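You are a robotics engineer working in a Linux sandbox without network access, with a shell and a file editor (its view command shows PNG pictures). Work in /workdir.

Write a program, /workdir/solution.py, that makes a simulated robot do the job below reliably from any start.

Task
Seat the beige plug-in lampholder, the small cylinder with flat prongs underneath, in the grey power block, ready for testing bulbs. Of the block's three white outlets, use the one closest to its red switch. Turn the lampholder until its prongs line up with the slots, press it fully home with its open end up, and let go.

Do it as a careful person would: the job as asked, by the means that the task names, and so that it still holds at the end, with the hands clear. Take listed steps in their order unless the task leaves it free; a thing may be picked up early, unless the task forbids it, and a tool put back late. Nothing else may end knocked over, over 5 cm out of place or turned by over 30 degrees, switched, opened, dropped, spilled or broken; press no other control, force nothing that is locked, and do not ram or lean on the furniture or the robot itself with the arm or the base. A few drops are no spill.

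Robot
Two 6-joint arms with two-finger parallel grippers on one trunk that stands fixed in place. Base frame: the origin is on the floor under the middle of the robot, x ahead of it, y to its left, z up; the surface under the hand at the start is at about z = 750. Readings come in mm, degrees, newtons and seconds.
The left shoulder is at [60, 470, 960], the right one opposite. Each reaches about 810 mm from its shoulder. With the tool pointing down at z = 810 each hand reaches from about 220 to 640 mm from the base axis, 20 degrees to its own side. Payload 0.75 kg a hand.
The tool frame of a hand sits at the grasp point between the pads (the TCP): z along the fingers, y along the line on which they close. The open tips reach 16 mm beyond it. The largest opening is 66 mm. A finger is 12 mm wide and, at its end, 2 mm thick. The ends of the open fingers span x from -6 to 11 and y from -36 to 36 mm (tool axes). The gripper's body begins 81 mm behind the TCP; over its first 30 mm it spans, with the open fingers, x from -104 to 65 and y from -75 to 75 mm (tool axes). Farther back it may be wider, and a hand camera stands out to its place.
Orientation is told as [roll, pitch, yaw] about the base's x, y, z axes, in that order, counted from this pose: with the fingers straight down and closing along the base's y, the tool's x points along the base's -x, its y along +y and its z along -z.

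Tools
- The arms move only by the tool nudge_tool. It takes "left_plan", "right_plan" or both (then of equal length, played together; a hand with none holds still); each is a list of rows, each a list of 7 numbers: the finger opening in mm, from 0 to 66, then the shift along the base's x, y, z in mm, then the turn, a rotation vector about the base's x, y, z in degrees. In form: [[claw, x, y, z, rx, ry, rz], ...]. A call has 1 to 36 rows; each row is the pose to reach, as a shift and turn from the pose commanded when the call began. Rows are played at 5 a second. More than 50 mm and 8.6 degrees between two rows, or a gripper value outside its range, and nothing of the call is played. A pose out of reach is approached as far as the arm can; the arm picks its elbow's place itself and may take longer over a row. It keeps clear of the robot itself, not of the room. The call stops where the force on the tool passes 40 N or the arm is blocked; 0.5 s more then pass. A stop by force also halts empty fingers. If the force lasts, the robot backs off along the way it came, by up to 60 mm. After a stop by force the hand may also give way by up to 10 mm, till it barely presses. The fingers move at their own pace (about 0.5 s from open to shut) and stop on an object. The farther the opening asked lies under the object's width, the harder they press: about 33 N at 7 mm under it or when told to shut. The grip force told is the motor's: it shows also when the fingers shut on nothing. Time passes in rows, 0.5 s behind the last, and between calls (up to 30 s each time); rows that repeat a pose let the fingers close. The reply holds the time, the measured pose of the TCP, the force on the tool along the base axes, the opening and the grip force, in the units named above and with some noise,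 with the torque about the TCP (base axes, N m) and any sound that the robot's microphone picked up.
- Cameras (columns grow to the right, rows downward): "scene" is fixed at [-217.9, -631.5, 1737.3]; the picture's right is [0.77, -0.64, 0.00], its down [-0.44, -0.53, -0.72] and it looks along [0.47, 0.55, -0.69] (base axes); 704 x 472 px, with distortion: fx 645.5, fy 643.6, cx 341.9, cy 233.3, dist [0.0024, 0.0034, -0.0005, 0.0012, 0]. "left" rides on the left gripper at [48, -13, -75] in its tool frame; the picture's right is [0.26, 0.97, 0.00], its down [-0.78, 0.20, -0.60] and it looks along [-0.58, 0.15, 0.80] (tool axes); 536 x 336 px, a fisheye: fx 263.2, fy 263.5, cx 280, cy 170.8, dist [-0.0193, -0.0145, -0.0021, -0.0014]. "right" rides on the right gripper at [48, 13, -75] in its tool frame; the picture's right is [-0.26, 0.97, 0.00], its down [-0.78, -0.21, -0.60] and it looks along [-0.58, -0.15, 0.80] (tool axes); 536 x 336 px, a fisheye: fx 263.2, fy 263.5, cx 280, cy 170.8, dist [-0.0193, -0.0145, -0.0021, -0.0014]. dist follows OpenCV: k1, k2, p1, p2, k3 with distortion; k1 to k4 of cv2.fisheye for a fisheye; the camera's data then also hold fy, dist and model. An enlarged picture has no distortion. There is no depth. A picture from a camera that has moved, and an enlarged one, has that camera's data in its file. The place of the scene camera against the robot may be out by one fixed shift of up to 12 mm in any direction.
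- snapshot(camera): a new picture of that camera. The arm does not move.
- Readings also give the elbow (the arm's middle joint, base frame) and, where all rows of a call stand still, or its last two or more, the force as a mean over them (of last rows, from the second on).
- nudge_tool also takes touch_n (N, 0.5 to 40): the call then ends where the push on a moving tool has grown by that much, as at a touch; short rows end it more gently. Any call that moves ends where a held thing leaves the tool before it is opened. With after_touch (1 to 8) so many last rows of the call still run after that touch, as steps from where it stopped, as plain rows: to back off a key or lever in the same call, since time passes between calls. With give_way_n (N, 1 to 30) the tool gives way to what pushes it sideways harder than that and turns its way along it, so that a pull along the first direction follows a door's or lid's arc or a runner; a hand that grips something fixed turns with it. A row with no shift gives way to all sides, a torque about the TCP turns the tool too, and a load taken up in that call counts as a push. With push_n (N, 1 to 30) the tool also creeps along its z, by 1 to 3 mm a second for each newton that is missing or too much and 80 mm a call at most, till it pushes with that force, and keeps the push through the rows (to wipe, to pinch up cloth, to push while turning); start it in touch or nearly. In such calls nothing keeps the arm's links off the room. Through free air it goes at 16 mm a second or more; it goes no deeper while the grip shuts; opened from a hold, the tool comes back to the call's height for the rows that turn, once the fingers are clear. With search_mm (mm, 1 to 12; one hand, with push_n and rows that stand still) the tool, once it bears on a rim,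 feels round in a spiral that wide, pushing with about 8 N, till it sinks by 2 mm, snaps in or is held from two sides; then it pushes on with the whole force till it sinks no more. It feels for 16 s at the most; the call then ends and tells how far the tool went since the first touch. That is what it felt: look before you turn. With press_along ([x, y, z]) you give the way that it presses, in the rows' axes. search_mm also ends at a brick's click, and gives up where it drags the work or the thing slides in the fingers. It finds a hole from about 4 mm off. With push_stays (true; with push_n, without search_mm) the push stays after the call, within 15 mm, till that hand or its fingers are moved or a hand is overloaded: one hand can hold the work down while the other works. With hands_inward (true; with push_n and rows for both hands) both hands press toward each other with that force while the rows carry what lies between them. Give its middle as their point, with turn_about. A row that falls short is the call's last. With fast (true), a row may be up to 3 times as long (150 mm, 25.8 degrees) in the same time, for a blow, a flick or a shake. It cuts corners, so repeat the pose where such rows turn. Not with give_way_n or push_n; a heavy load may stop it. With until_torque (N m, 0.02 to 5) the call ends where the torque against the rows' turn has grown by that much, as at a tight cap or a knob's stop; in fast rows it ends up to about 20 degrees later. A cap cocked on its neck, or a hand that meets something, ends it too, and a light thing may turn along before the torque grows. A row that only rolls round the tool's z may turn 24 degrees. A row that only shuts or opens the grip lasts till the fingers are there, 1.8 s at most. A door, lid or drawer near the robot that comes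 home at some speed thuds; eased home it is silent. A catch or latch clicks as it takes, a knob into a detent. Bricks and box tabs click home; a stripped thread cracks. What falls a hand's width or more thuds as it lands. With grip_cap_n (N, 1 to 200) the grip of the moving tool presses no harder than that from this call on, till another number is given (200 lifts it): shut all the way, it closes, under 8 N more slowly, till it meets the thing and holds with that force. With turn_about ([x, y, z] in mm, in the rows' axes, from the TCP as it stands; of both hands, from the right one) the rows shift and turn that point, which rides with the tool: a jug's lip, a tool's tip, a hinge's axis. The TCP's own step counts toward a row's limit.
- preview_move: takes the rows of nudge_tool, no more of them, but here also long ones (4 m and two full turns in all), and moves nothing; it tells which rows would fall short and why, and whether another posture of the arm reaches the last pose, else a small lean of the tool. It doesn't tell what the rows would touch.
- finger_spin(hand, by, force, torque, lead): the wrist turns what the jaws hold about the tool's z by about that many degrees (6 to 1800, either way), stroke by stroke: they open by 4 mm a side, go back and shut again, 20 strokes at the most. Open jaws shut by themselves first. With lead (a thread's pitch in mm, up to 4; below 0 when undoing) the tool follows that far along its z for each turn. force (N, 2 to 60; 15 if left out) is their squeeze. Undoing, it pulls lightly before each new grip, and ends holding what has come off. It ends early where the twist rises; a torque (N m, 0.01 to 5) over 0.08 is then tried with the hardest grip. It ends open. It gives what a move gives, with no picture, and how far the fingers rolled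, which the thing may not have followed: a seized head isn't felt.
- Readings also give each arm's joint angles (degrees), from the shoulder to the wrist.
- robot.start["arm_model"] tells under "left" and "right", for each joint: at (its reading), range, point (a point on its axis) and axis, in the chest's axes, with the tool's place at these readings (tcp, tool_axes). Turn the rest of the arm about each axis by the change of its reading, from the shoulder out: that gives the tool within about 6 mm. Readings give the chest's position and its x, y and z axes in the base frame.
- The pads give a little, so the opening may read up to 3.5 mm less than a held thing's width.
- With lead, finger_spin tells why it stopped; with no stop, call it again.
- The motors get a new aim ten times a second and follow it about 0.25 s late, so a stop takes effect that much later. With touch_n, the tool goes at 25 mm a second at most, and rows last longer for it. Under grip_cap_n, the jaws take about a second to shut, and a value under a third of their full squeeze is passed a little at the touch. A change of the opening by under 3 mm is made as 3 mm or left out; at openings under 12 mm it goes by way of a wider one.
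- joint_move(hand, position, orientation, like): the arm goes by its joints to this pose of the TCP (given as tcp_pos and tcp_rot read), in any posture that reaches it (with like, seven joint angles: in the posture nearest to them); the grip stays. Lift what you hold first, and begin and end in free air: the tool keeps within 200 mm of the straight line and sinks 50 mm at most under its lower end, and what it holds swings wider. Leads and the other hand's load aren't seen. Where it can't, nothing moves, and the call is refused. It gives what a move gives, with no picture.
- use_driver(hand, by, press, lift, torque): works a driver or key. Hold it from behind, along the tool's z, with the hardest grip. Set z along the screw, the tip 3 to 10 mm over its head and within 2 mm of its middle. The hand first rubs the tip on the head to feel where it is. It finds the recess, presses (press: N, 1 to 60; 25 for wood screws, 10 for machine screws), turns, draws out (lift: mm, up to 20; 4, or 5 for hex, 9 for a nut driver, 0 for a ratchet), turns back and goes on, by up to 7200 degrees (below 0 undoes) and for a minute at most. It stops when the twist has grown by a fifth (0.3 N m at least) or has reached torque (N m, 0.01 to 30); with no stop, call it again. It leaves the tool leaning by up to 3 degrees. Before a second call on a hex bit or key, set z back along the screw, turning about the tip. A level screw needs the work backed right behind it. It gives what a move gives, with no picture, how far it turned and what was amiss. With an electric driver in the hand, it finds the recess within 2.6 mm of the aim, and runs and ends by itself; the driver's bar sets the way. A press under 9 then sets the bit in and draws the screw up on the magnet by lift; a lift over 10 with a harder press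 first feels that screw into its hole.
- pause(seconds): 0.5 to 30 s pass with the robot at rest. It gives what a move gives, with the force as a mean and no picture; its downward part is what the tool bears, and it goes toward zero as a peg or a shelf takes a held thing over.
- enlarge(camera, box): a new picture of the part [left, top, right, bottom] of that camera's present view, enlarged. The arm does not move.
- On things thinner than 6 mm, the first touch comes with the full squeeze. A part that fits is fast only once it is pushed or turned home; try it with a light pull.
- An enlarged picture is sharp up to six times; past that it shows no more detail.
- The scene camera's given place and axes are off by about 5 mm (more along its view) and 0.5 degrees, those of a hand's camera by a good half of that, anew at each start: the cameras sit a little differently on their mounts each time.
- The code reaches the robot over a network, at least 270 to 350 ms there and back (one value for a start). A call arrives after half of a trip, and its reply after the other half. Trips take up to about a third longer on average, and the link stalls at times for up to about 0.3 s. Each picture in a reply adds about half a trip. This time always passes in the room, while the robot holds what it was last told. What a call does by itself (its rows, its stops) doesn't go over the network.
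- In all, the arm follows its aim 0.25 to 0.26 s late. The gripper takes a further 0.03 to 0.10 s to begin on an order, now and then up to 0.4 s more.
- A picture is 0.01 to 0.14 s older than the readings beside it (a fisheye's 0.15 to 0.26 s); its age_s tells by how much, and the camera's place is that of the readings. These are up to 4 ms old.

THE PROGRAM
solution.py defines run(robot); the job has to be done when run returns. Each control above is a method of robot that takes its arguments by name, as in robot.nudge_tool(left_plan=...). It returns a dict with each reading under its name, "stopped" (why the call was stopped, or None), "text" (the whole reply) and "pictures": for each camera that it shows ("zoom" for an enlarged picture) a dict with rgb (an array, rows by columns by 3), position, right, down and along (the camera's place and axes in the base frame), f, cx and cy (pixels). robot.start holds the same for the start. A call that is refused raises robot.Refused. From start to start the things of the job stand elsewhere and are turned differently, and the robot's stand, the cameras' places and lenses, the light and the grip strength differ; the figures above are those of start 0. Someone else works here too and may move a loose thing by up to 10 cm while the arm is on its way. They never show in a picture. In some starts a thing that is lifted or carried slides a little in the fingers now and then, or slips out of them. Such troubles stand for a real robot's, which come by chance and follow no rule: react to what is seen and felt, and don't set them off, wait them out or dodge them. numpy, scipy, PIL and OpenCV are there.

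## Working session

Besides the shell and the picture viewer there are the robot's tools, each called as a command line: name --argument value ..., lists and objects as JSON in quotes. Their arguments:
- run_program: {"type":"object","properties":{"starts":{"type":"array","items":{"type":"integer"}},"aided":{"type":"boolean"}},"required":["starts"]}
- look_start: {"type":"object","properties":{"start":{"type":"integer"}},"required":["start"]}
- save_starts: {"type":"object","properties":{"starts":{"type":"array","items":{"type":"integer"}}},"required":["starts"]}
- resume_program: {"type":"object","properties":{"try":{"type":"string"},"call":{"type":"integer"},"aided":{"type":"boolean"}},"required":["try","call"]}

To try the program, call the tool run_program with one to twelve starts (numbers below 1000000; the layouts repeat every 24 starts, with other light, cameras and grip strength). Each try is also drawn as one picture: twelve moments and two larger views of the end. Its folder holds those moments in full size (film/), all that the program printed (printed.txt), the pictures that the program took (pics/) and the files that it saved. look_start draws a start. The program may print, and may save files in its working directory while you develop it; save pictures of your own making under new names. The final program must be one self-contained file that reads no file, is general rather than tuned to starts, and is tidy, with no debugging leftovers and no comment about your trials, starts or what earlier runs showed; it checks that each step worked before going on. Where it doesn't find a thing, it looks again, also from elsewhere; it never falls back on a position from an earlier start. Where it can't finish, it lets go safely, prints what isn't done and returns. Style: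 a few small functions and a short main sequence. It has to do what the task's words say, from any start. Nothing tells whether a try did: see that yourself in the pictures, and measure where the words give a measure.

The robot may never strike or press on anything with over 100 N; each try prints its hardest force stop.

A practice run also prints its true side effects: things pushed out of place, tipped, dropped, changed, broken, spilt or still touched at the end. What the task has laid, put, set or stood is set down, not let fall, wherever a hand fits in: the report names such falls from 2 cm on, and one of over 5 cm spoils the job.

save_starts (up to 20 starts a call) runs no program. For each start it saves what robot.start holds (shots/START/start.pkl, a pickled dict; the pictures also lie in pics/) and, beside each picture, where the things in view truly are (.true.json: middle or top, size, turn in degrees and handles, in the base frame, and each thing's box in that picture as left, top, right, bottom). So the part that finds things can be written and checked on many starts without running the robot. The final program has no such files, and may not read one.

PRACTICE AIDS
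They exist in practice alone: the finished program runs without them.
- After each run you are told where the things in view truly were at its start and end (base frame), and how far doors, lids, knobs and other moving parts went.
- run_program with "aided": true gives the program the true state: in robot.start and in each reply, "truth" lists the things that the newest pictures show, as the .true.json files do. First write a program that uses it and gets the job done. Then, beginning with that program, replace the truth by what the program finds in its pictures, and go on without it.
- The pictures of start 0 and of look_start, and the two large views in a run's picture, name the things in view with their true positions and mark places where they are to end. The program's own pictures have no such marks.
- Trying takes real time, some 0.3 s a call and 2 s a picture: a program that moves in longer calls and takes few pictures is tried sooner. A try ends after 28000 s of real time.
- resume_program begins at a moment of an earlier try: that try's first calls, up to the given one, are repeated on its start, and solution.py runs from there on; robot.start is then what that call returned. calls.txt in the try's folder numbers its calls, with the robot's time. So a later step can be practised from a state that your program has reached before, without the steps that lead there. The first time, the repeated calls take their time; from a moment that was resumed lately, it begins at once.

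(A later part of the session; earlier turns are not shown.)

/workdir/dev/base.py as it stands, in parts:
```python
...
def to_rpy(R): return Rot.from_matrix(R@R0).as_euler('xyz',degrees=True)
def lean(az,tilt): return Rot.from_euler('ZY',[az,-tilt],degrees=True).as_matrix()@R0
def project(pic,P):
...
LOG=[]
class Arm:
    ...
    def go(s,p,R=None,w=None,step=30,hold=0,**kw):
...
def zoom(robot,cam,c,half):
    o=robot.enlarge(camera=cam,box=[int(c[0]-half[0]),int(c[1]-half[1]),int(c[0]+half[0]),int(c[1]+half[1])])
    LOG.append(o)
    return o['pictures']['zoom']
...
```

```bash
cd /workdir; cat >> dev/base.py <<'E'
def rot(axis,deg): return Rot.from_rotvec(np.asarray(axis,float)*np.radians(deg)).as_matrix()
class Kin:
    def __init__(s,start,h):
        m=start['arm_model'][h]; s.h=h
        s.S=np.array(m['point'][1])+np.array(start['chest position'])*[0,0,1]
        s.sg=m['axis'][0][2]; s.range=np.array(m['range'])
        P=np.array(m['point']); s.a=np.linalg.norm(P[3]-P[1]); s.b=np.linalg.norm(P[5]-P[3]); s.c=np.linalg.norm(np.array(m['tcp'])-P[5])
        e=P[3]-P[1]; az=np.radians(m['at'][0]*s.sg)
        s.off=np.degrees(np.arctan2(e[0]*np.cos(az)+e[1]*np.sin(az),e[2]))-m['at'][1]
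    def fk(s,q):
        A=rot([0,0,1],s.sg*q[0])
        e=s.S+A@rot([0,1,0],q[1]+s.off)@[0,0,s.a]
        F=A@rot([0,1,0],q[1]+q[3]-90)
        w=e+F@[s.b,0,0]
        T=F@rot([1,0,0],s.sg*q[4])@rot([0,1,0],q[5])@rot([1,0,0],s.sg*q[6])
        R=T@np.array([[0,0,1],[0,1,0],[-1,0,0.]])
        return w+R[:,2]*s.c,R,e,w
    def ik(s,p,R):
        w=np.asarray(p)-R[:,2]*s.c-s.S
        az=np.degrees(np.arctan2(w[1],w[0])); r=np.hypot(w[0],w[1]); d=np.linalg.norm(w)
        c=(s.a**2+s.b**2-d*d)/(2*s.a*s.b)
        if abs(c)>=1: return []
        inner=np.degrees(np.arccos(c)); up=np.degrees(np.arctan2(w[2],r)+np.arccos((s.a**2+d*d-s.b**2)/(2*s.a*d)))
        q1=90-up-s.off; q3=180-inner+s.off
        F=rot([0,0,1],az)@rot([0,1,0],q1+q3-90)
        M=F.T@R@np.array([[0,0,1],[0,1,0],[-1,0,0.]]).T
        a,b,c=Rot.from_matrix(M).as_euler('XYX',degrees=True)
        wrap=lambda x:(x+180)%360-180
        out=[[s.sg*az,q1,0,q3,s.sg*a,b,s.sg*c],[s.sg*az,q1,0,q3,s.sg*wrap(a+180),-b,s.sg*wrap(c+180)]]
        return [np.array(q) for q in out if np.all((q>=s.range[:,0])&(q<=s.range[:,1]))]
E
cat > t.py <<'E'
exec(open('dev/base.py').read())
np.set_printoptions(precision=1,suppress=True)
for i in [0,3]:
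  s=pickle.load(open(f'shots/{i}/start.pkl','rb'))
  for h in ['left','right']:
    k=Kin(s,h); p,R,e,w=k.fk(s[h+'_joint angles']); print(k.a,k.b,k.c,k.off,p,s[h+'_tcp_pos'],to_rpy(R),s[h+'_tcp_rot'],e,s[h+'_elbow'],k.ik(p,R),s[h+'_joint angles'])
p,R,e,w=k.fk([51.8, -7.0, 0.0, 137.4, 65.4, 3.5, -63.3]);print(p,to_rpy(R),e)
L=np.array([311,-73,778.])
for az in range(0,181,20):
  h=np.array([np.cos(np.radians(az)),np.sin(np.radians(az)),0])
  print(az,k.ik(L-h*60+[0,0,40],lean(az,55)))
E
python3 t.py
```

```text
305.8175436432645 300.07714008234615 199.7259622582903 11.231511391603938 [ 349.9   51.3 1025.1] [350.2, 51.4, 1025.6] [ 0.8  0.6 -0.2] [0.7, 0.5, -0.1] [ 183.4  291.8 1175.7] [183.0, 291.9, 1176.0] [array([ 55.3,  33.9,   0. ,  46.7,   0. , 100.4,  55.1])] [55.3, 33.9, 0.0, 46.7, 0.0, 100.4, 55.1]
305.80369520331175 299.95069594851753 199.71106629328284 11.228954912656675 [ 403.5 -305.4 1024.9] [403.5, -305.5, 1024.9] [-0.3  0.5  0.2] [-0.3, 0.5, 0.1] [ 136.2 -433.5 1253.9] [136.1, -433.9, 1254.1] [array([25.6,  4.8,  0. , 90.8,  0. , 85. , 25.4])] [25.6, 4.8, 0.0, 90.8, 0.0, 85.0, 25.4]
305.83896089282024 300.02576556022655 199.8105352577786 11.226730773916072 [ 296.9  193.  1091.6] [297.1, 193.3, 1091.9] [ 0.4  0.5 -0.1] [0.4, 0.4, 0.0] [ 104.5  418.1 1258. ] [104.9, 417.9, 1258.0] [array([49.4,  1.7,  0. , 81.9,  0.1, 97. , 49.3])] [49.4, 1.7, 0.0, 81.9, 0.1, 97.0, 49.3]
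305.8337129879569 299.958480460213 199.71684956457733 11.23176566035248 [343.5 -81.8 973.4] [343.8, -82.0, 973.7] [-0.7  0.4  0.1] [-0.7, 0.3, 0.0] [ 169.  -320.5 1203.4] [169.0, -321.0, 1204.0] [array([53.9, 26. ,  0. , 69.8, -0.1, 85. , 53.8])] [53.9, 26.0, 0.0, 69.8, -0.1, 85.0, 53.8]
[ 298.4 -149.2  937.4] [  5.5 -48.   48.7] [  74.  -452.3 1264.9]
0 [array([ 86.1,  34.5,   0. , 108.9, -70. ,  60.4, 136.8]), array([ 86.1,  34.5,   0. , 108.9, 110. , -60.4, -43.2])]
20 [array([ 82.7,  26.8,   0. , 126.5, -96.1,  47.1, 147. ]), array([ 82.7,  26.8,   0. , 126.5,  83.9, -47.1, -33. ])]
40 [array([  72.5,   21.9,    0. ,  139. , -136.5,   39.8,  164. ]), array([ 72.5,  21.9,   0. , 139. ,  43.5, -39.8, -16. ])]
60 [array([ 55.6,  20.5,   0. , 142.9,  -5.8, -38.5,   2. ])]
80 [array([  39.8,   22.8,    0. ,  136.7,  126.1,   40.8, -159.8]), array([ 39.8,  22.8,   0. , 136.7, -53.9, -40.8,  20.2])]
100 [array([  31.4,   28.4,    0. ,  122.8,   88.9,   49.7, -144. ]), array([ 31.4,  28.4,   0. , 122.8, -91.1, -49.7,  36. ])]
120 [array([  29.3,   36.6,    0. ,  104.3,   65.7,   64. , -135.4]), array([  29.3,   36.6,    0. ,  104.3, -114.3,  -64. ,   44.6])]
140 [array([  31. ,   46.8,    0. ,   82.2,   51.6,   81.1, -132. ]), array([  31. ,   46.8,    0. ,   82.2, -128.4,  -81.1,   48. ])]
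160 [array([  34.8,   59.9,    0. ,   55. ,   43. ,  100.8, -131. ]), array([  34.8,   59.9,    0. ,   55. , -137. , -100.8,   49. ])]
180 []
```

View /workdir/runs/003_start0/film.png

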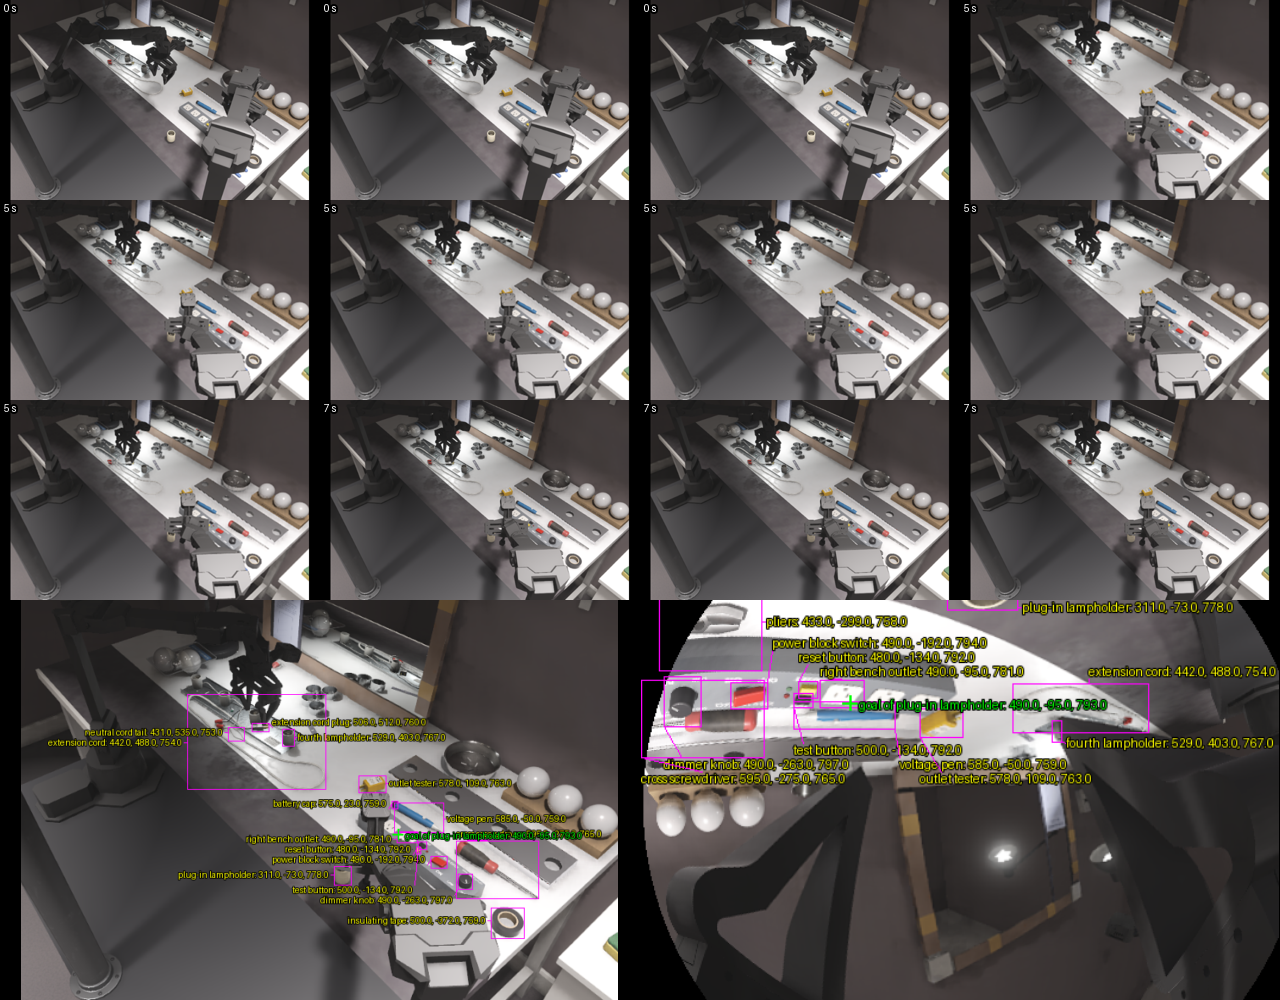

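```bash
cd /workdir; cat >> dev/base.py <<'E'
def jmove(a,p,R,like=None):
    kw={} if like is None else {'like':[float(x) for x in like]}
    o=a.r.joint_move(hand=a.h,position=[float(x) for x in p],orientation=[float(x) for x in to_rpy(R)],**kw)
    a.p=np.asarray(p,float);a.R=R;a.last=o;LOG.append(o)
    print(a.h,'jm',np.round(p,1),np.round(to_rpy(R),1),'got',o[a.h+'_tcp_pos'],o[a.h+'_tcp_rot'],'F',o[a.h+'_contact_force'],'q',o[a.h+'_joint angles'],o['stopped'],o['time'])
    return o
def snap(robot,cam):
    o=robot.snapshot(camera=cam);LOG.append(o);return o['pictures'][cam]
def hv(az): return np.array([np.cos(np.radians(az)),np.sin(np.radians(az)),0])
E
cat > dev/e1.py <<'E'
def run(robot):
    L=np.array([311,-73,778.]);O=np.array([490,-95,790.])
    a=Arm(robot,'right');b=Arm(robot,'left');k=Kin(robot.start,'right')
    b.go([330,250,1030])
    R=lean(90,58); h=hv(90)
    q=k.ik(L-h*50+[0,0,120],R);print(q)
    jmove(a,L-h*50+[0,0,120],R,q[-1])
    o=a.go(L-h*50+[0,0,35],R)
    print(o['text'])
    p=snap(robot,'right')
    c=project(p,L); print(c)
    zp=zoom(robot,'right',c,(90,70)); print({k:(v if k!='rgb' else v.shape) for k,v in zp.items()})
    c=project(p,L-[0,0,20]); print(c)
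    zp=zoom(robot,'right',c,(45,40)); print({k:(v if k!='rgb' else v.shape) for k,v in zp.items()})
    snap(robot,'scene')
    a.go(L-h*50+[0,0,130],R)
    o=jmove(a,L+[20,0,100],lean(20,-10),robot.start['right_joint angles'])
    p=snap(robot,'right')
    c=project(p,L+[0,0,28]); zp=zoom(robot,'right',c,(60,45))
    o=a.go(O+[0,0,70],lean(20,10))
    p=snap(robot,'right')
    c=project(p,O); zp=zoom(robot,'right',c,(70,50))
    pickle.dump(LOG,open('log.pkl','wb'))
E
cat dev/base.py dev/e1.py > solution.py
```

```text
(no output)
```

run_program --starts '[0]' --aided true

```text
start 0: the program ran to its end; ended at 19 s after 14 calls; force stops 0; side effects: none; picture: runs/004_start0/film.png
truly, at the start (base frame, mm): plug-in lampholder middle [311.0, -73.0, 778.0], turned 176.0 degrees; right bench outlet middle [490.0, -95.0, 781.0], turned -90.0 degrees; dimmer knob middle [490.0, -263.0, 797.0], turned to 135.0 degrees (shut -135.0, open 135.0); pliers middle [433.0, -299.0, 758.0], turned 88.0 degrees; power block switch middle [490.0, -192.0, 794.0], turned to -12.0 degrees (shut -12.0, open 12.0); insulating tape middle [500.0, -372.0, 759.0], turned -90.0 degrees; reset button middle [480.0, -134.0, 792.0], slid to -0.0 (shut 0.0, open 3.0); test button middle [500.0, -134.0, 792.0], slid to -0.0 (shut 0.0, open 3.0); cross screwdriver middle [595.0, -275.0, 765.0], turned -84.0 degrees; battery cap middle [575.0, 23.0, 759.0], turned 99.0 degrees; outlet tester middle [578.0, 109.0, 763.0], turned -107.0 degrees; voltage pen middle [585.0, -50.0, 759.0], turned 99.0 degrees; sponge middle [600.0, -570.0, 816.0]; chrome cover plate middle [700.0, -130.0, 760.0], turned -90.0 degrees
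truly, at the end (base frame, mm): plug-in lampholder middle [311.0, -73.0, 778.0], turned 176.0 degrees; right bench outlet middle [490.0, -95.0, 781.0], turned -90.0 degrees; reset button middle [480.0, -134.0, 792.0], slid to -0.0 (shut 0.0, open 3.0); test button middle [500.0, -134.0, 792.0], slid to -0.0 (shut 0.0, open 3.0); power block switch middle [490.0, -192.0, 794.0], turned to -12.0 degrees (shut -12.0, open 12.0); voltage pen button middle [588.0, -64.0, 770.0], slid to -0.0 (shut 0.0, open 2.0); voltage pen middle [585.0, -50.0, 759.0], turned 99.0 degrees; battery cap middle [575.0, 23.0, 759.0], turned 99.0 degrees; dimmer knob middle [490.0, -263.0, 797.0], turned to 135.0 degrees (shut -135.0, open 135.0); cross screwdriver middle [595.0, -275.0, 765.0], turned -84.0 degrees; chrome cover plate middle [700.0, -130.0, 760.0], turned -90.0 degrees; pliers middle [433.0, -299.0, 758.0], turned 88.0 degrees; outlet tester middle [578.0, 109.0, 763.0], turned -107.0 degrees; insulating tape middle [500.0, -372.0, 759.0], turned -90.0 degrees; fourth lampholder middle [529.0, 403.0, 767.0], turned to 0.0 degrees (shut -2.0, open 2.0); parts dish middle [840.0, -5.0, 771.0], turned -90.0 degrees
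truly, parts that move: dimmer knob turns from -135 (shut) to 135 (open) degrees: 135 at the start, 135 to 135 on the way, 135 at the end; power block switch turns from -12 (shut) to 12 (open) degrees: -12 at the start, -12 to -12 on the way, -12 at the end; reset button slides from 0 (shut) to 3 (open) mm: -0 at the start, -0 to -0 on the way, -0 at the end; test button slides from 0 (shut) to 3 (open) mm: -0 at the start, -0 to -0 on the way, -0 at the end; fourth lampholder turns from -2 (shut) to 2 (open) degrees: 0 at the start, 0 to 0 on the way, 0 at the end; voltage pen button slides from 0 (shut) to 2 (open) mm: -0 at the start, -0 to -0 on the way, -0 at the end
t [331.2, 248.6, 1031.2] [0.7, 1.1, -0.1] F [12.4, -11.0, 5.0] q [39.1, -0.6, 0.0, 96.3, 0.2, 85.7, 39.0] w 66.0 None []
[array([  35.28745488,   12.42915107,    0.        ,  129.54221767,
         94.90744873,   44.00954053, -133.63288238]), array([ 35.28745488,  12.42915107,   0.        , 129.54221767,
       -85.09255127, -44.00954053,  46.36711762])]
right jm [ 311. -123.  898.] [  0. -58.  90.] got [311.8, -122.5, 897.7] [-0.5, -57.6, 90.2] F [1.1, 3.6, 4.8] q [35.5, 12.3, 0.0, 129.4, -85.3, -43.3, 46.7] None 6.0
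right cmd [ 311. -123.  813.] [  0. -58.  90.] got [307.9, -125.2, 809.9] [0.3, -57.3, 90.0] F [-4.7, -1.0, 6.1] q [35.4, 28.1, 0.0, 130.1, -70.3, -47.1, 24.7] w 66.0 None []
time: 7.4
left_tcp_pos: [330.6, 250.4, 1030.7]
left_tcp_rot: [0.7, 1.2, 0.0]
left_contact_force: [9.3, -8.2, 1.9]
left_moment: [0.19, 0.09, 0.01]
left_width: 66.0
left_grip_force: 0.2
left_joint angles: [38.9, -0.9, 0.0, 96.7, 0.2, 85.6, 38.8]
left_elbow: [103.1, 435.0, 1261.0]
right_tcp_pos: [307.9, -125.2, 809.9]
right_tcp_rot: [0.3, -57.3, 90.0]
right_contact_force: [-4.7, -1.0, 6.1]
right_moment: [-0.37, -0.13, -0.07]
right_width: 66.0
right_grip_force: 0.1
right_joint angles: [35.4, 28.1, 0.0, 130.1, -70.3, -47.1, 24.7]
right_elbow: [218.0, -358.0, 1196.1]
right joints allow a turn about the tool's z of: [150.0, -200.0]
chest position: [-0.0, 0.1, 960.0]
chest axes: [[1.0, 0.0, 0.0], [0.0, 1.0, 0.0], [0.0, 0.0, 1.0]]
[275.50784693 102.88145779]
{'position': array([ 295.4, -215.7,  807.7]), 'right': array([-0.9655,  0.1347,  0.223 ]), 'down': array([ 0.2132, -0.0831,  0.9735]), 'along': array([0.1496, 0.9874, 0.0514]), 'f': 668.2, 'cx': 284.4, 'cy': 473.8, 'age_s': 0.202, 'rgb': (536, 536, 3)}
[267.71497923  69.9516172 ]
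{'position': array([ 295.5, -215.7,  807.7]), 'right': array([-0.9655,  0.1347,  0.223 ]), 'down': array([ 0.2132, -0.0833,  0.9735]), 'along': array([0.1497, 0.9873, 0.0516]), 'f': 1379.0, 'cx': 346.7, 'cy': 856.8, 'age_s': 0.191, 'rgb': (536, 536, 3)}
right cmd [ 311. -123.  908.] [  0. -58.  90.] got [303.8, -127.6, 890.2] [3.8, -56.6, 86.9] F [0.3, -2.5, -9.4] q [35.3, 12.6, 0.0, 130.5, -86.6, -44.0, 48.4] w 66.0 None []
right jm [331. -73. 878.] [ 0. 10. 20.] got [330.2, -76.8, 871.8] [-0.8, 10.5, 19.5] F [-12.6, -18.4, -0.7] q [53.3, 36.2, 0.0, 73.0, 5.3, 80.1, 32.4] None 15.0
right cmd [490. -95. 860.] [  0. -10.  20.] got [485.5, -98.4, 852.4] [-0.5, -8.6, 20.2] F [-16.6, -13.9, 1.6] q [42.5, 43.7, 0.0, 62.9, -4.1, 65.7, 23.7] w 66.0 None []
```

```bash
cd /workdir; ls -R runs/004_start0 | head -50; cat runs/004_start0/calls.txt; cat > mont.py <<'E'
import sys,glob
from PIL import Image,ImageDraw
# usage: mont.py out cols files...
out=sys.argv[1];cols=int(sys.argv[2]);fs=sys.argv[3:]
ims=[Image.open(f).convert('RGB') for f in fs]
w=max(i.width for i in ims);h=max(i.height for i in ims)
W=Image.new('RGB',(w*cols,h*((len(ims)+cols-1)//cols)))
for k,i in enumerate(ims):
    W.paste(i,(w*(k%cols),h*(k//cols)));ImageDraw.Draw(W).text((w*(k%cols)+3,h*(k//cols)+3),fs[k][-40:],fill=(0,255,0))
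W.save(out)
E
python3 mont.py m.png 3 $(ls runs/004_start0/pics/*.png | tail -8)
```

```text
runs/004_start0:
calls.txt
film
film.png
log.pkl
pics
printed.txt
solution.py

runs/004_start0/film:
00_0s.png
01_0s.png
02_6s.png
03_6s.png
04_6s.png
05_10s.png
06_10s.png
07_15s.png
08_15s.png
09_15s.png
10_19s.png
11_19s.png

runs/004_start0/pics:
000_left.json
000_left.png
000_right.json
000_right.png
000_scene.json
000_scene.png
005_right.json
005_right.png
006_zoom.json
006_zoom.png
007_zoom.json
007_zoom.png
008_scene.json
008_scene.png
012_right.json
012_right.png
013_zoom.json
013_zoom.png
015_right.json
015_right.png
016_zoom.json
016_zoom.png
1 2.1 s nudge_tool
2 6.0 s joint_move
3 7.4 s nudge_tool
4 7.8 s snapshot
5 8.3 s enlarge
6 8.9 s enlarge
7 9.5 s snapshot
8 11.4 s nudge_tool
9 15.0 s joint_move
10 15.3 s snapshot
11 15.9 s enlarge
12 18.2 s nudge_tool
13 18.6 s snapshot
14 19.2 s enlarge
```

View /workdir/m.png

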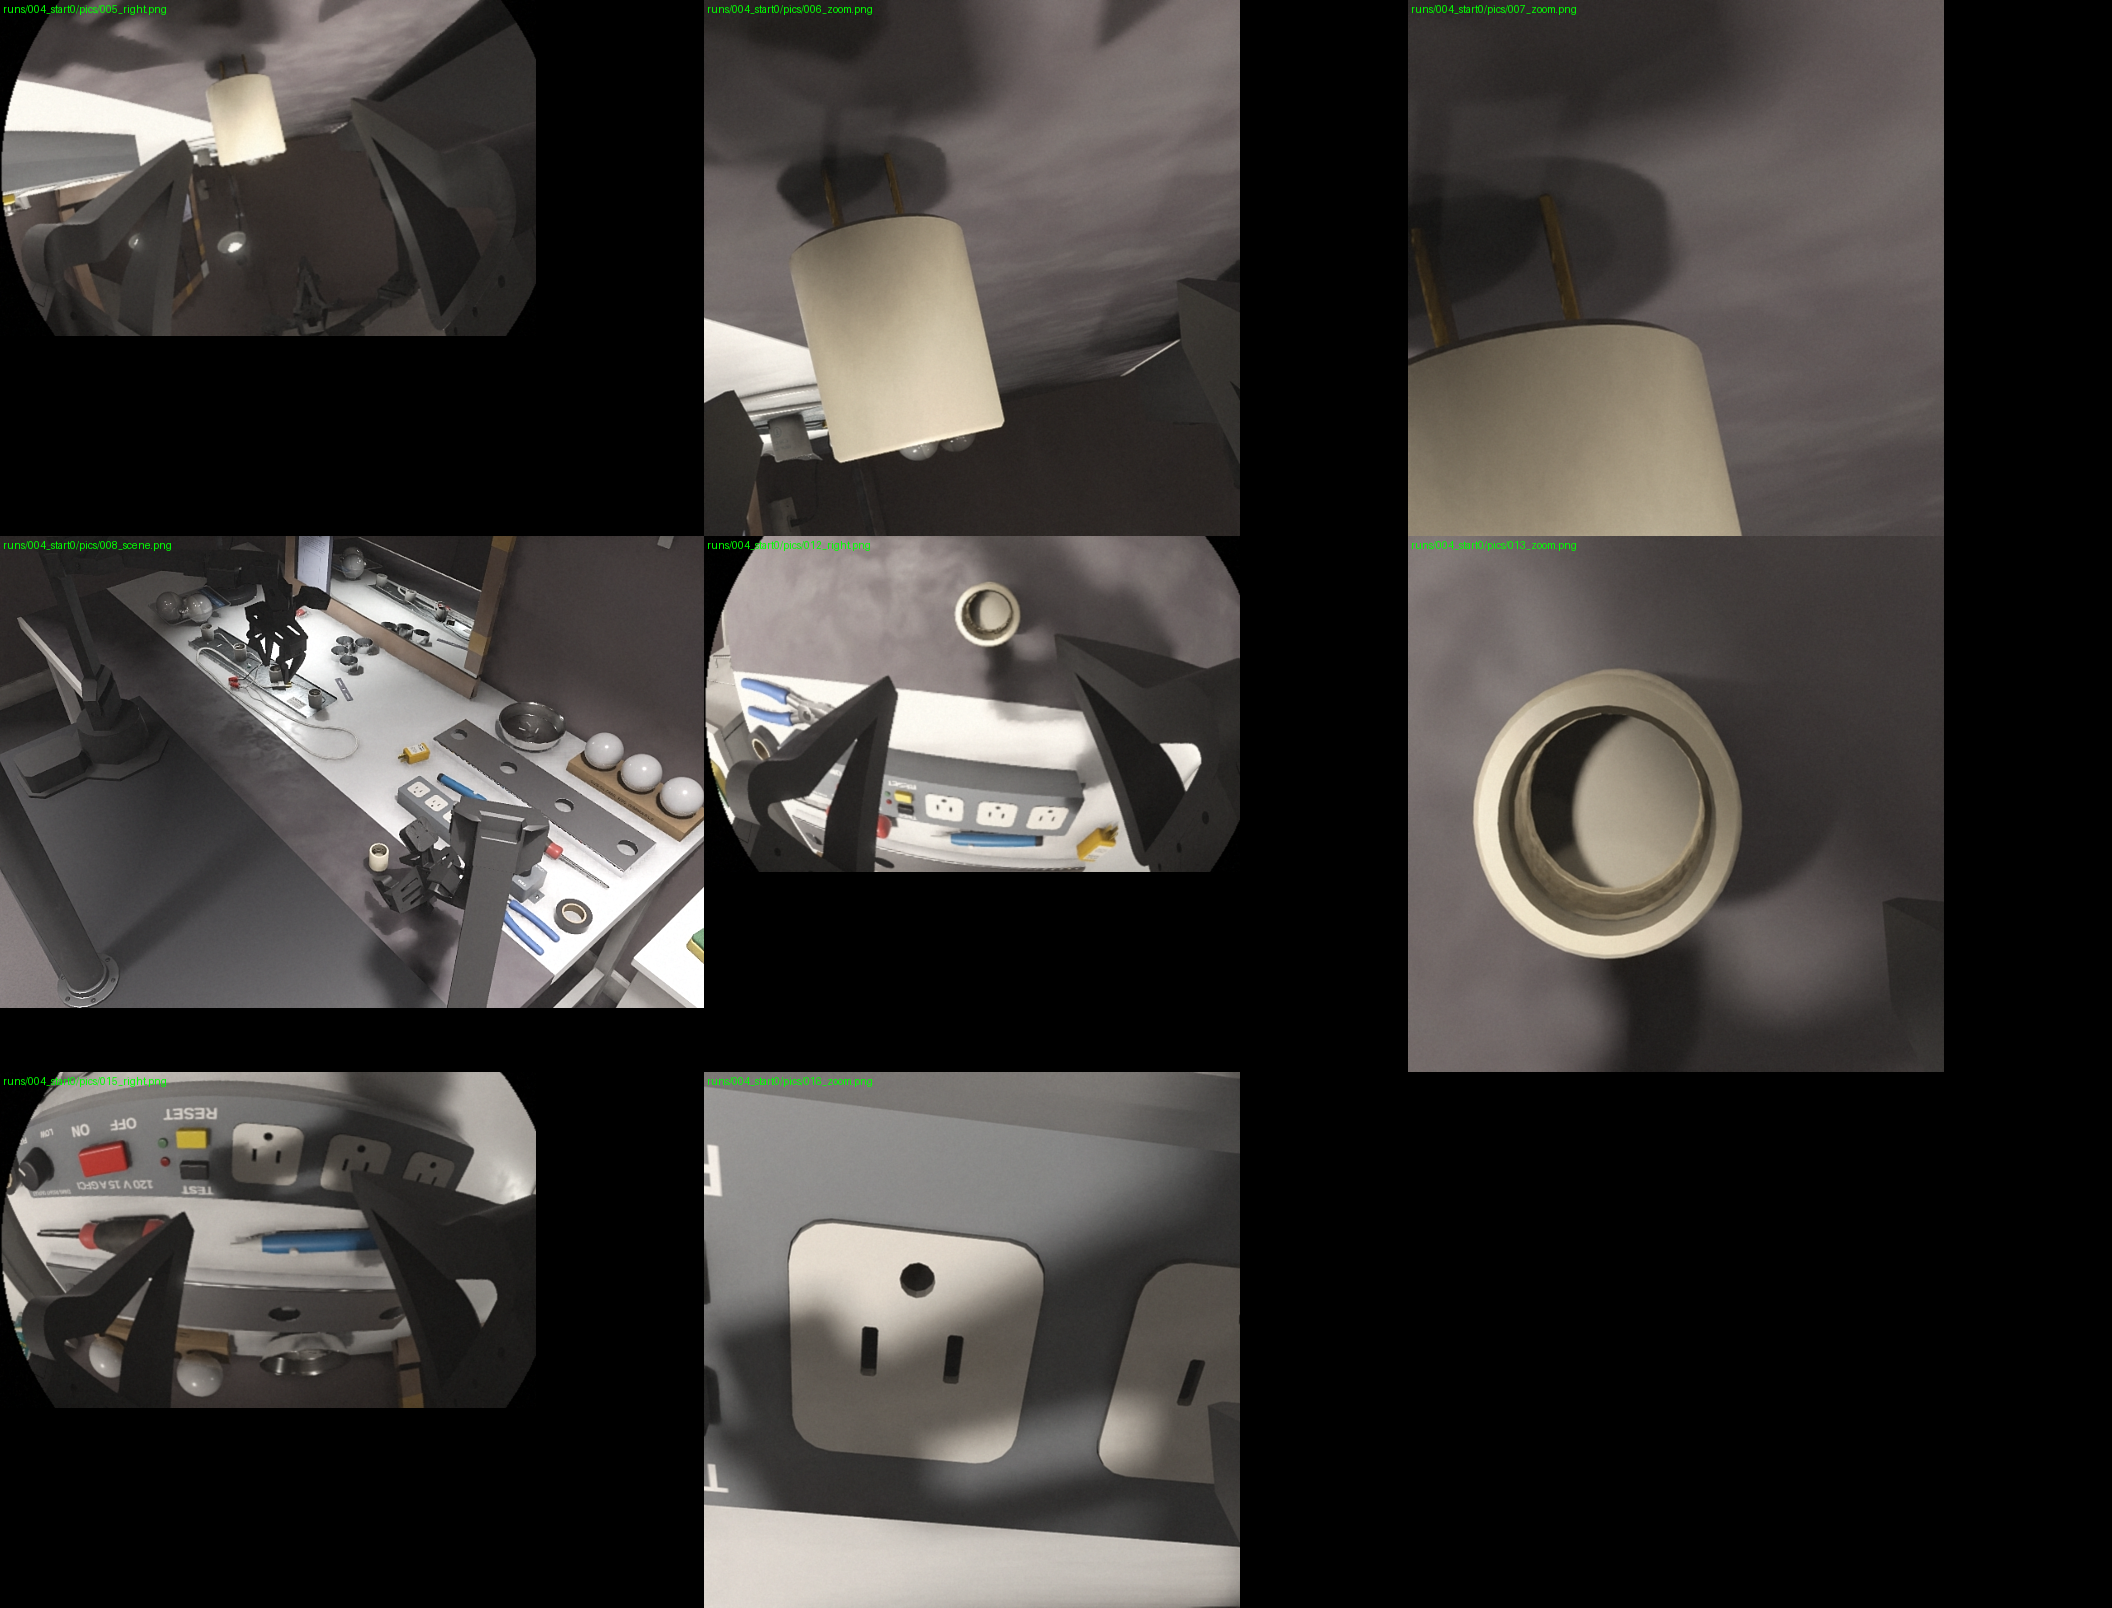

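```bash
cd /workdir; cat > dev/e2.py <<'E'
import time
def run(robot):
    O=np.array([490,-95,790.])
    a=Arm(robot,'right');b=Arm(robot,'left');k=Kin(robot.start,'right')
    np.set_printoptions(precision=2,suppress=True,linewidth=200)
    b.go([330,250,1030])
    def show(o,tag=''):
        q=np.array(o['right_joint angles']); qs=k.ik(a.p,a.R); qc=min(qs,key=lambda x:np.abs(x-q).sum())
        print('   ',tag,o['time'],'q-qc',q-qc,'dp',np.array(o['right_tcp_pos'])-a.p,'F',o['right_contact_force'])
    # overhead views of the block
    o=a.go(O+[20,45,110],lean(0,10));show(o)
    for i in range(3): show(robot.pause(seconds=2),'pause')
    p=snap(robot,'right')
    for dy in [-97,-39,0,45,90]:
        zoom(robot,'right',project(p,O+[0,dy,0]),(45,45))
    R=lean(15,52);h=hv(15)
    a.go(O+[0,0,110],lean(15,10))
    o=a.go(O+[0,0,60],R);show(o)
    for i in range(3): show(robot.pause(seconds=2),'pause')
    for d in [[0,0,5],[0,0,5],[0,0,5],[0,0,5],[0,0,-5],[0,0,-5],[0,0,-5],[0,0,-5],[0,0,-5],[0,5,0],[0,5,0],[0,5,0],[0,-5,0],[0,-5,0],[0,-5,0],[0,-5,0],[5,0,0],[5,0,0],[-5,0,0],[-5,0,0],[-5,0,0]]:
        o=a.go(a.p+d);show(o,str(d));o=robot.pause(seconds=1);show(o,'pause')
    p=snap(robot,'right')
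    zoom(robot,'right',project(p,O),(70,70))
    pickle.dump(LOG,open('log.pkl','wb'))
E
cat dev/base.py dev/e2.py > solution.py
```

```text
(no output)
```

run_program --starts '[0]' --aided true

```text
start 0: the program crashed; ended at 6 s after 2 calls; force stops 0; side effects: none; picture: runs/005_start0/film.png
truly, at the start (base frame, mm): plug-in lampholder middle [311.0, -73.0, 778.0], turned 176.0 degrees; right bench outlet middle [490.0, -95.0, 781.0], turned -90.0 degrees; dimmer knob middle [490.0, -263.0, 797.0], turned to 135.0 degrees (shut -135.0, open 135.0); pliers middle [433.0, -299.0, 758.0], turned 88.0 degrees; power block switch middle [490.0, -192.0, 794.0], turned to -12.0 degrees (shut -12.0, open 12.0); insulating tape middle [500.0, -372.0, 759.0], turned -90.0 degrees; reset button middle [480.0, -134.0, 792.0], slid to -0.0 (shut 0.0, open 3.0); test button middle [500.0, -134.0, 792.0], slid to -0.0 (shut 0.0, open 3.0); cross screwdriver middle [595.0, -275.0, 765.0], turned -84.0 degrees; battery cap middle [575.0, 23.0, 759.0], turned 99.0 degrees; outlet tester middle [578.0, 109.0, 763.0], turned -107.0 degrees; voltage pen middle [585.0, -50.0, 759.0], turned 99.0 degrees; sponge middle [600.0, -570.0, 816.0]; chrome cover plate middle [700.0, -130.0, 760.0], turned -90.0 degrees
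truly, at the end (base frame, mm): plug-in lampholder middle [311.0, -73.0, 778.0], turned 176.0 degrees; right bench outlet middle [490.0, -95.0, 781.0], turned -90.0 degrees; test button middle [500.0, -134.0, 792.0], slid to -0.0 (shut 0.0, open 3.0); reset button middle [480.0, -134.0, 792.0], slid to -0.0 (shut 0.0, open 3.0); voltage pen button middle [588.0, -64.0, 770.0], slid to -0.0 (shut 0.0, open 2.0); voltage pen middle [585.0, -50.0, 759.0], turned 99.0 degrees; battery cap middle [575.0, 23.0, 759.0], turned 99.0 degrees; power block switch middle [490.0, -192.0, 794.0], turned to -12.0 degrees (shut -12.0, open 12.0); outlet tester middle [578.0, 109.0, 763.0], turned -107.0 degrees; dimmer knob middle [490.0, -263.0, 797.0], turned to 135.0 degrees (shut -135.0, open 135.0); chrome cover plate middle [700.0, -130.0, 760.0], turned -90.0 degrees; cross screwdriver middle [595.0, -275.0, 765.0], turned -84.0 degrees; pliers middle [433.0, -299.0, 758.0], turned 88.0 degrees; insulating tape middle [500.0, -372.0, 759.0], turned -90.0 degrees; parts dish middle [840.0, -5.0, 771.0], turned -90.0 degrees; fourth lampholder middle [529.0, 403.0, 767.0], turned to 0.0 degrees (shut -2.0, open 2.0)
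truly, parts that move: dimmer knob turns from -135 (shut) to 135 (open) degrees: 135 at the start, 135 to 135 on the way, 135 at the end; power block switch turns from -12 (shut) to 12 (open) degrees: -12 at the start, -12 to -12 on the way, -12 at the end; reset button slides from 0 (shut) to 3 (open) mm: -0 at the start, -0 to -0 on the way, -0 at the end; test button slides from 0 (shut) to 3 (open) mm: -0 at the start, -0 to -0 on the way, -0 at the end; fourth lampholder turns from -2 (shut) to 2 (open) degrees: 0 at the start, 0 to 0 on the way, 0 at the end; voltage pen button slides from 0 (shut) to 2 (open) mm: -0 at the start, -0 to -0 on the way, -0 at the end
left cmd [ 330  250 1030] [ 0.7  0.5 -0.1] got [331.2, 248.6, 1031.2] [0.7, 1.1, -0.1] F [12.4, -11.0, 5.0] q [39.1, -0.6, 0.0, 96.3, 0.2, 85.7, 39.0] w 66.0 None []
right cmd [510. -50. 900.] [  0. -10.   0.] got [509.9, -51.6, 896.4] [0.0, -10.1, 0.0] F [-17.0, -17.8, -2.7] q [45.2, 61.7, 0.0, 20.0, -7.1, 91.2, 44.6] w 66.0 None []
Traceback (most recent call last):
  File "solution.py", line 91, in run
    o=a.go(O+[20,45,110],lean(0,10));show(o)
                                     ~~~~^^^
  File "solution.py", line 88, in show
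    q=np.array(o['right_joint angles']); qs=k.ik(a.p,a.R); qc=min(qs,key=lambda x:np.abs(x-q).sum())
                                                              ~~~^^^^^^^^^^^^^^^^^^^^^^^^^^^^^^^^^^^
ValueError: min() iterable argument is empty
```

```bash
cd /workdir; d=$(ls -d runs/* | tail -1); grep -v "^right cmd" $d/printed.txt;  python3 mont.py m.png 4 $(ls $d/pics/*.png | tail -8)
```

```text
left cmd [ 330  250 1030] [ 0.7  0.5 -0.1] got [331.2, 248.6, 1031.2] [0.7, 1.1, -0.1] F [12.4, -11.0, 5.0] q [39.1, -0.6, 0.0, 96.3, 0.2, 85.7, 39.0] w 66.0 None []
Traceback (most recent call last):
  File "solution.py", line 91, in run
    o=a.go(O+[20,45,110],lean(0,10));show(o)
                                     ~~~~^^^
  File "solution.py", line 88, in show
    q=np.array(o['right_joint angles']); qs=k.ik(a.p,a.R); qc=min(qs,key=lambda x:np.abs(x-q).sum())
                                                              ~~~^^^^^^^^^^^^^^^^^^^^^^^^^^^^^^^^^^^
ValueError: min() iterable argument is empty
```

View /workdir/m.png

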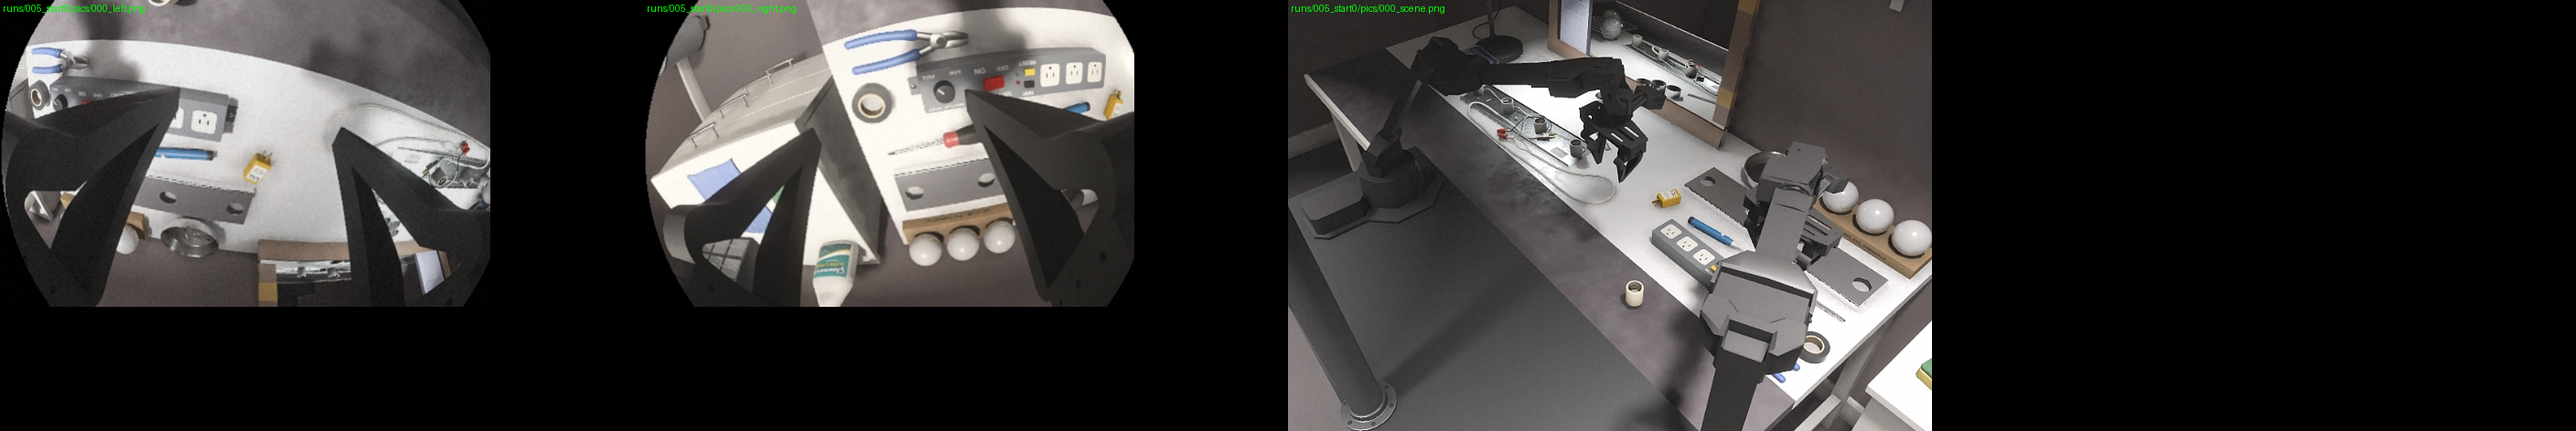

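```bash
cd /workdir; sed -i 's/O+\[20,45,110\],lean(0,10)/O+[20,10,100],lean(15,15)/' dev/e2.py; cat dev/base.py dev/e2.py > solution.py
```

```text
(no output)
```

run_program --starts '[0]' --aided true

```text
start 0: the program crashed; ended at 15 s after 7 calls; force stops 0; side effects: none; picture: runs/006_start0/film.png
truly, at the start (base frame, mm): plug-in lampholder middle [311.0, -73.0, 778.0], turned 176.0 degrees; right bench outlet middle [490.0, -95.0, 781.0], turned -90.0 degrees; dimmer knob middle [490.0, -263.0, 797.0], turned to 135.0 degrees (shut -135.0, open 135.0); pliers middle [433.0, -299.0, 758.0], turned 88.0 degrees; power block switch middle [490.0, -192.0, 794.0], turned to -12.0 degrees (shut -12.0, open 12.0); insulating tape middle [500.0, -372.0, 759.0], turned -90.0 degrees; reset button middle [480.0, -134.0, 792.0], slid to -0.0 (shut 0.0, open 3.0); test button middle [500.0, -134.0, 792.0], slid to -0.0 (shut 0.0, open 3.0); cross screwdriver middle [595.0, -275.0, 765.0], turned -84.0 degrees; battery cap middle [575.0, 23.0, 759.0], turned 99.0 degrees; outlet tester middle [578.0, 109.0, 763.0], turned -107.0 degrees; voltage pen middle [585.0, -50.0, 759.0], turned 99.0 degrees; sponge middle [600.0, -570.0, 816.0]; chrome cover plate middle [700.0, -130.0, 760.0], turned -90.0 degrees
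truly, at the end (base frame, mm): plug-in lampholder middle [311.0, -73.0, 778.0], turned 176.0 degrees; right bench outlet middle [490.0, -95.0, 781.0], turned -90.0 degrees; test button middle [500.0, -134.0, 792.0], slid to -0.0 (shut 0.0, open 3.0); reset button middle [480.0, -134.0, 792.0], slid to -0.0 (shut 0.0, open 3.0); voltage pen button middle [588.0, -64.0, 770.0], slid to -0.0 (shut 0.0, open 2.0); power block switch middle [490.0, -192.0, 794.0], turned to -12.0 degrees (shut -12.0, open 12.0); voltage pen middle [585.0, -50.0, 759.0], turned 99.0 degrees; battery cap middle [575.0, 23.0, 759.0], turned 99.0 degrees; dimmer knob middle [490.0, -263.0, 797.0], turned to 135.0 degrees (shut -135.0, open 135.0); chrome cover plate middle [700.0, -130.0, 760.0], turned -90.0 degrees; cross screwdriver middle [595.0, -275.0, 765.0], turned -84.0 degrees; outlet tester middle [578.0, 109.0, 763.0], turned -107.0 degrees; pliers middle [433.0, -299.0, 758.0], turned 88.0 degrees; insulating tape middle [500.0, -372.0, 759.0], turned -90.0 degrees; fourth lampholder middle [529.0, 403.0, 767.0], turned to 0.0 degrees (shut -2.0, open 2.0); parts dish middle [840.0, -5.0, 771.0], turned -90.0 degrees
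truly, parts that move: dimmer knob turns from -135 (shut) to 135 (open) degrees: 135 at the start, 135 to 135 on the way, 135 at the end; power block switch turns from -12 (shut) to 12 (open) degrees: -12 at the start, -12 to -12 on the way, -12 at the end; reset button slides from 0 (shut) to 3 (open) mm: -0 at the start, -0 to -0 on the way, -0 at the end; test button slides from 0 (shut) to 3 (open) mm: -0 at the start, -0 to -0 on the way, -0 at the end; fourth lampholder turns from -2 (shut) to 2 (open) degrees: 0 at the start, 0 to 0 on the way, 0 at the end; voltage pen button slides from 0 (shut) to 2 (open) mm: -0 at the start, -0 to -0 on the way, -0 at the end
left cmd [ 330  250 1030] [ 0.7  0.5 -0.1] got [331.2, 248.6, 1031.2] [0.7, 1.1, -0.1] F [12.4, -11.0, 5.0] q [39.1, -0.6, 0.0, 96.3, 0.2, 85.7, 39.0] w 66.0 None []
right cmd [510. -85. 890.] [ -0. -15.  15.] got [507.8, -87.9, 889.1] [-0.1, -14.7, 15.0] F [-17.9, -16.8, -2.9] q [42.8, 43.2, 0.0, 57.5, -7.5, 66.5, 29.9] w 66.0 None []
     5.0 q-qc [-0.09 -0.63  0.    1.3   0.07 -0.33 -0.17] dp [-2.2 -2.9 -0.9] F [-17.9, -16.8, -2.9]
    pause 7.9 q-qc [ 0.01 -0.33  0.    0.8  -0.03 -0.33 -0.17] dp [-1.6 -1.1 -1.1] F [-14.5, -14.6, -0.8]
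    pause 10.8 q-qc [ 0.01 -0.33  0.    0.7  -0.03 -0.33 -0.17] dp [-1.5 -0.8 -1.1] F [-10.8, -12.5, -0.1]
    pause 13.7 q-qc [ 0.01 -0.23  0.    0.7  -0.03 -0.23 -0.17] dp [-1.3 -0.6 -0.9] F [-10.0, -10.9, 0.4]
Traceback (most recent call last):
  File "solution.py", line 95, in run
    zoom(robot,'right',project(p,O+[0,dy,0]),(45,45))
    ~~~~^^^^^^^^^^^^^^^^^^^^^^^^^^^^^^^^^^^^^^^^^^^^^
  File "solution.py", line 34, in zoom
    o=robot.enlarge(camera=cam,box=[int(c[0]-half[0]),int(c[1]-half[1]),int(c[0]+half[0]),int(c[1]+half[1])])
Refused: -6 is not a number from 0 to 336
```

```bash
cd /workdir; d=$(ls -d runs/* | tail -1); grep -v "^right cmd" $d/printed.txt;  python3 mont.py m.png 4 $(ls $d/pics/*.png | tail -8)
```

```text
left cmd [ 330  250 1030] [ 0.7  0.5 -0.1] got [331.2, 248.6, 1031.2] [0.7, 1.1, -0.1] F [12.4, -11.0, 5.0] q [39.1, -0.6, 0.0, 96.3, 0.2, 85.7, 39.0] w 66.0 None []
     5.0 q-qc [-0.09 -0.63  0.    1.3   0.07 -0.33 -0.17] dp [-2.2 -2.9 -0.9] F [-17.9, -16.8, -2.9]
    pause 7.9 q-qc [ 0.01 -0.33  0.    0.8  -0.03 -0.33 -0.17] dp [-1.6 -1.1 -1.1] F [-14.5, -14.6, -0.8]
    pause 10.8 q-qc [ 0.01 -0.33  0.    0.7  -0.03 -0.33 -0.17] dp [-1.5 -0.8 -1.1] F [-10.8, -12.5, -0.1]
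    pause 13.7 q-qc [ 0.01 -0.23  0.    0.7  -0.03 -0.23 -0.17] dp [-1.3 -0.6 -0.9] F [-10.0, -10.9, 0.4]
Traceback (most recent call last):
  File "solution.py", line 95, in run
    zoom(robot,'right',project(p,O+[0,dy,0]),(45,45))
    ~~~~^^^^^^^^^^^^^^^^^^^^^^^^^^^^^^^^^^^^^^^^^^^^^
  File "solution.py", line 34, in zoom
    o=robot.enlarge(camera=cam,box=[int(c[0]-half[0]),int(c[1]-half[1]),int(c[0]+half[0]),int(c[1]+half[1])])
Refused: -6 is not a number from 0 to 336
```

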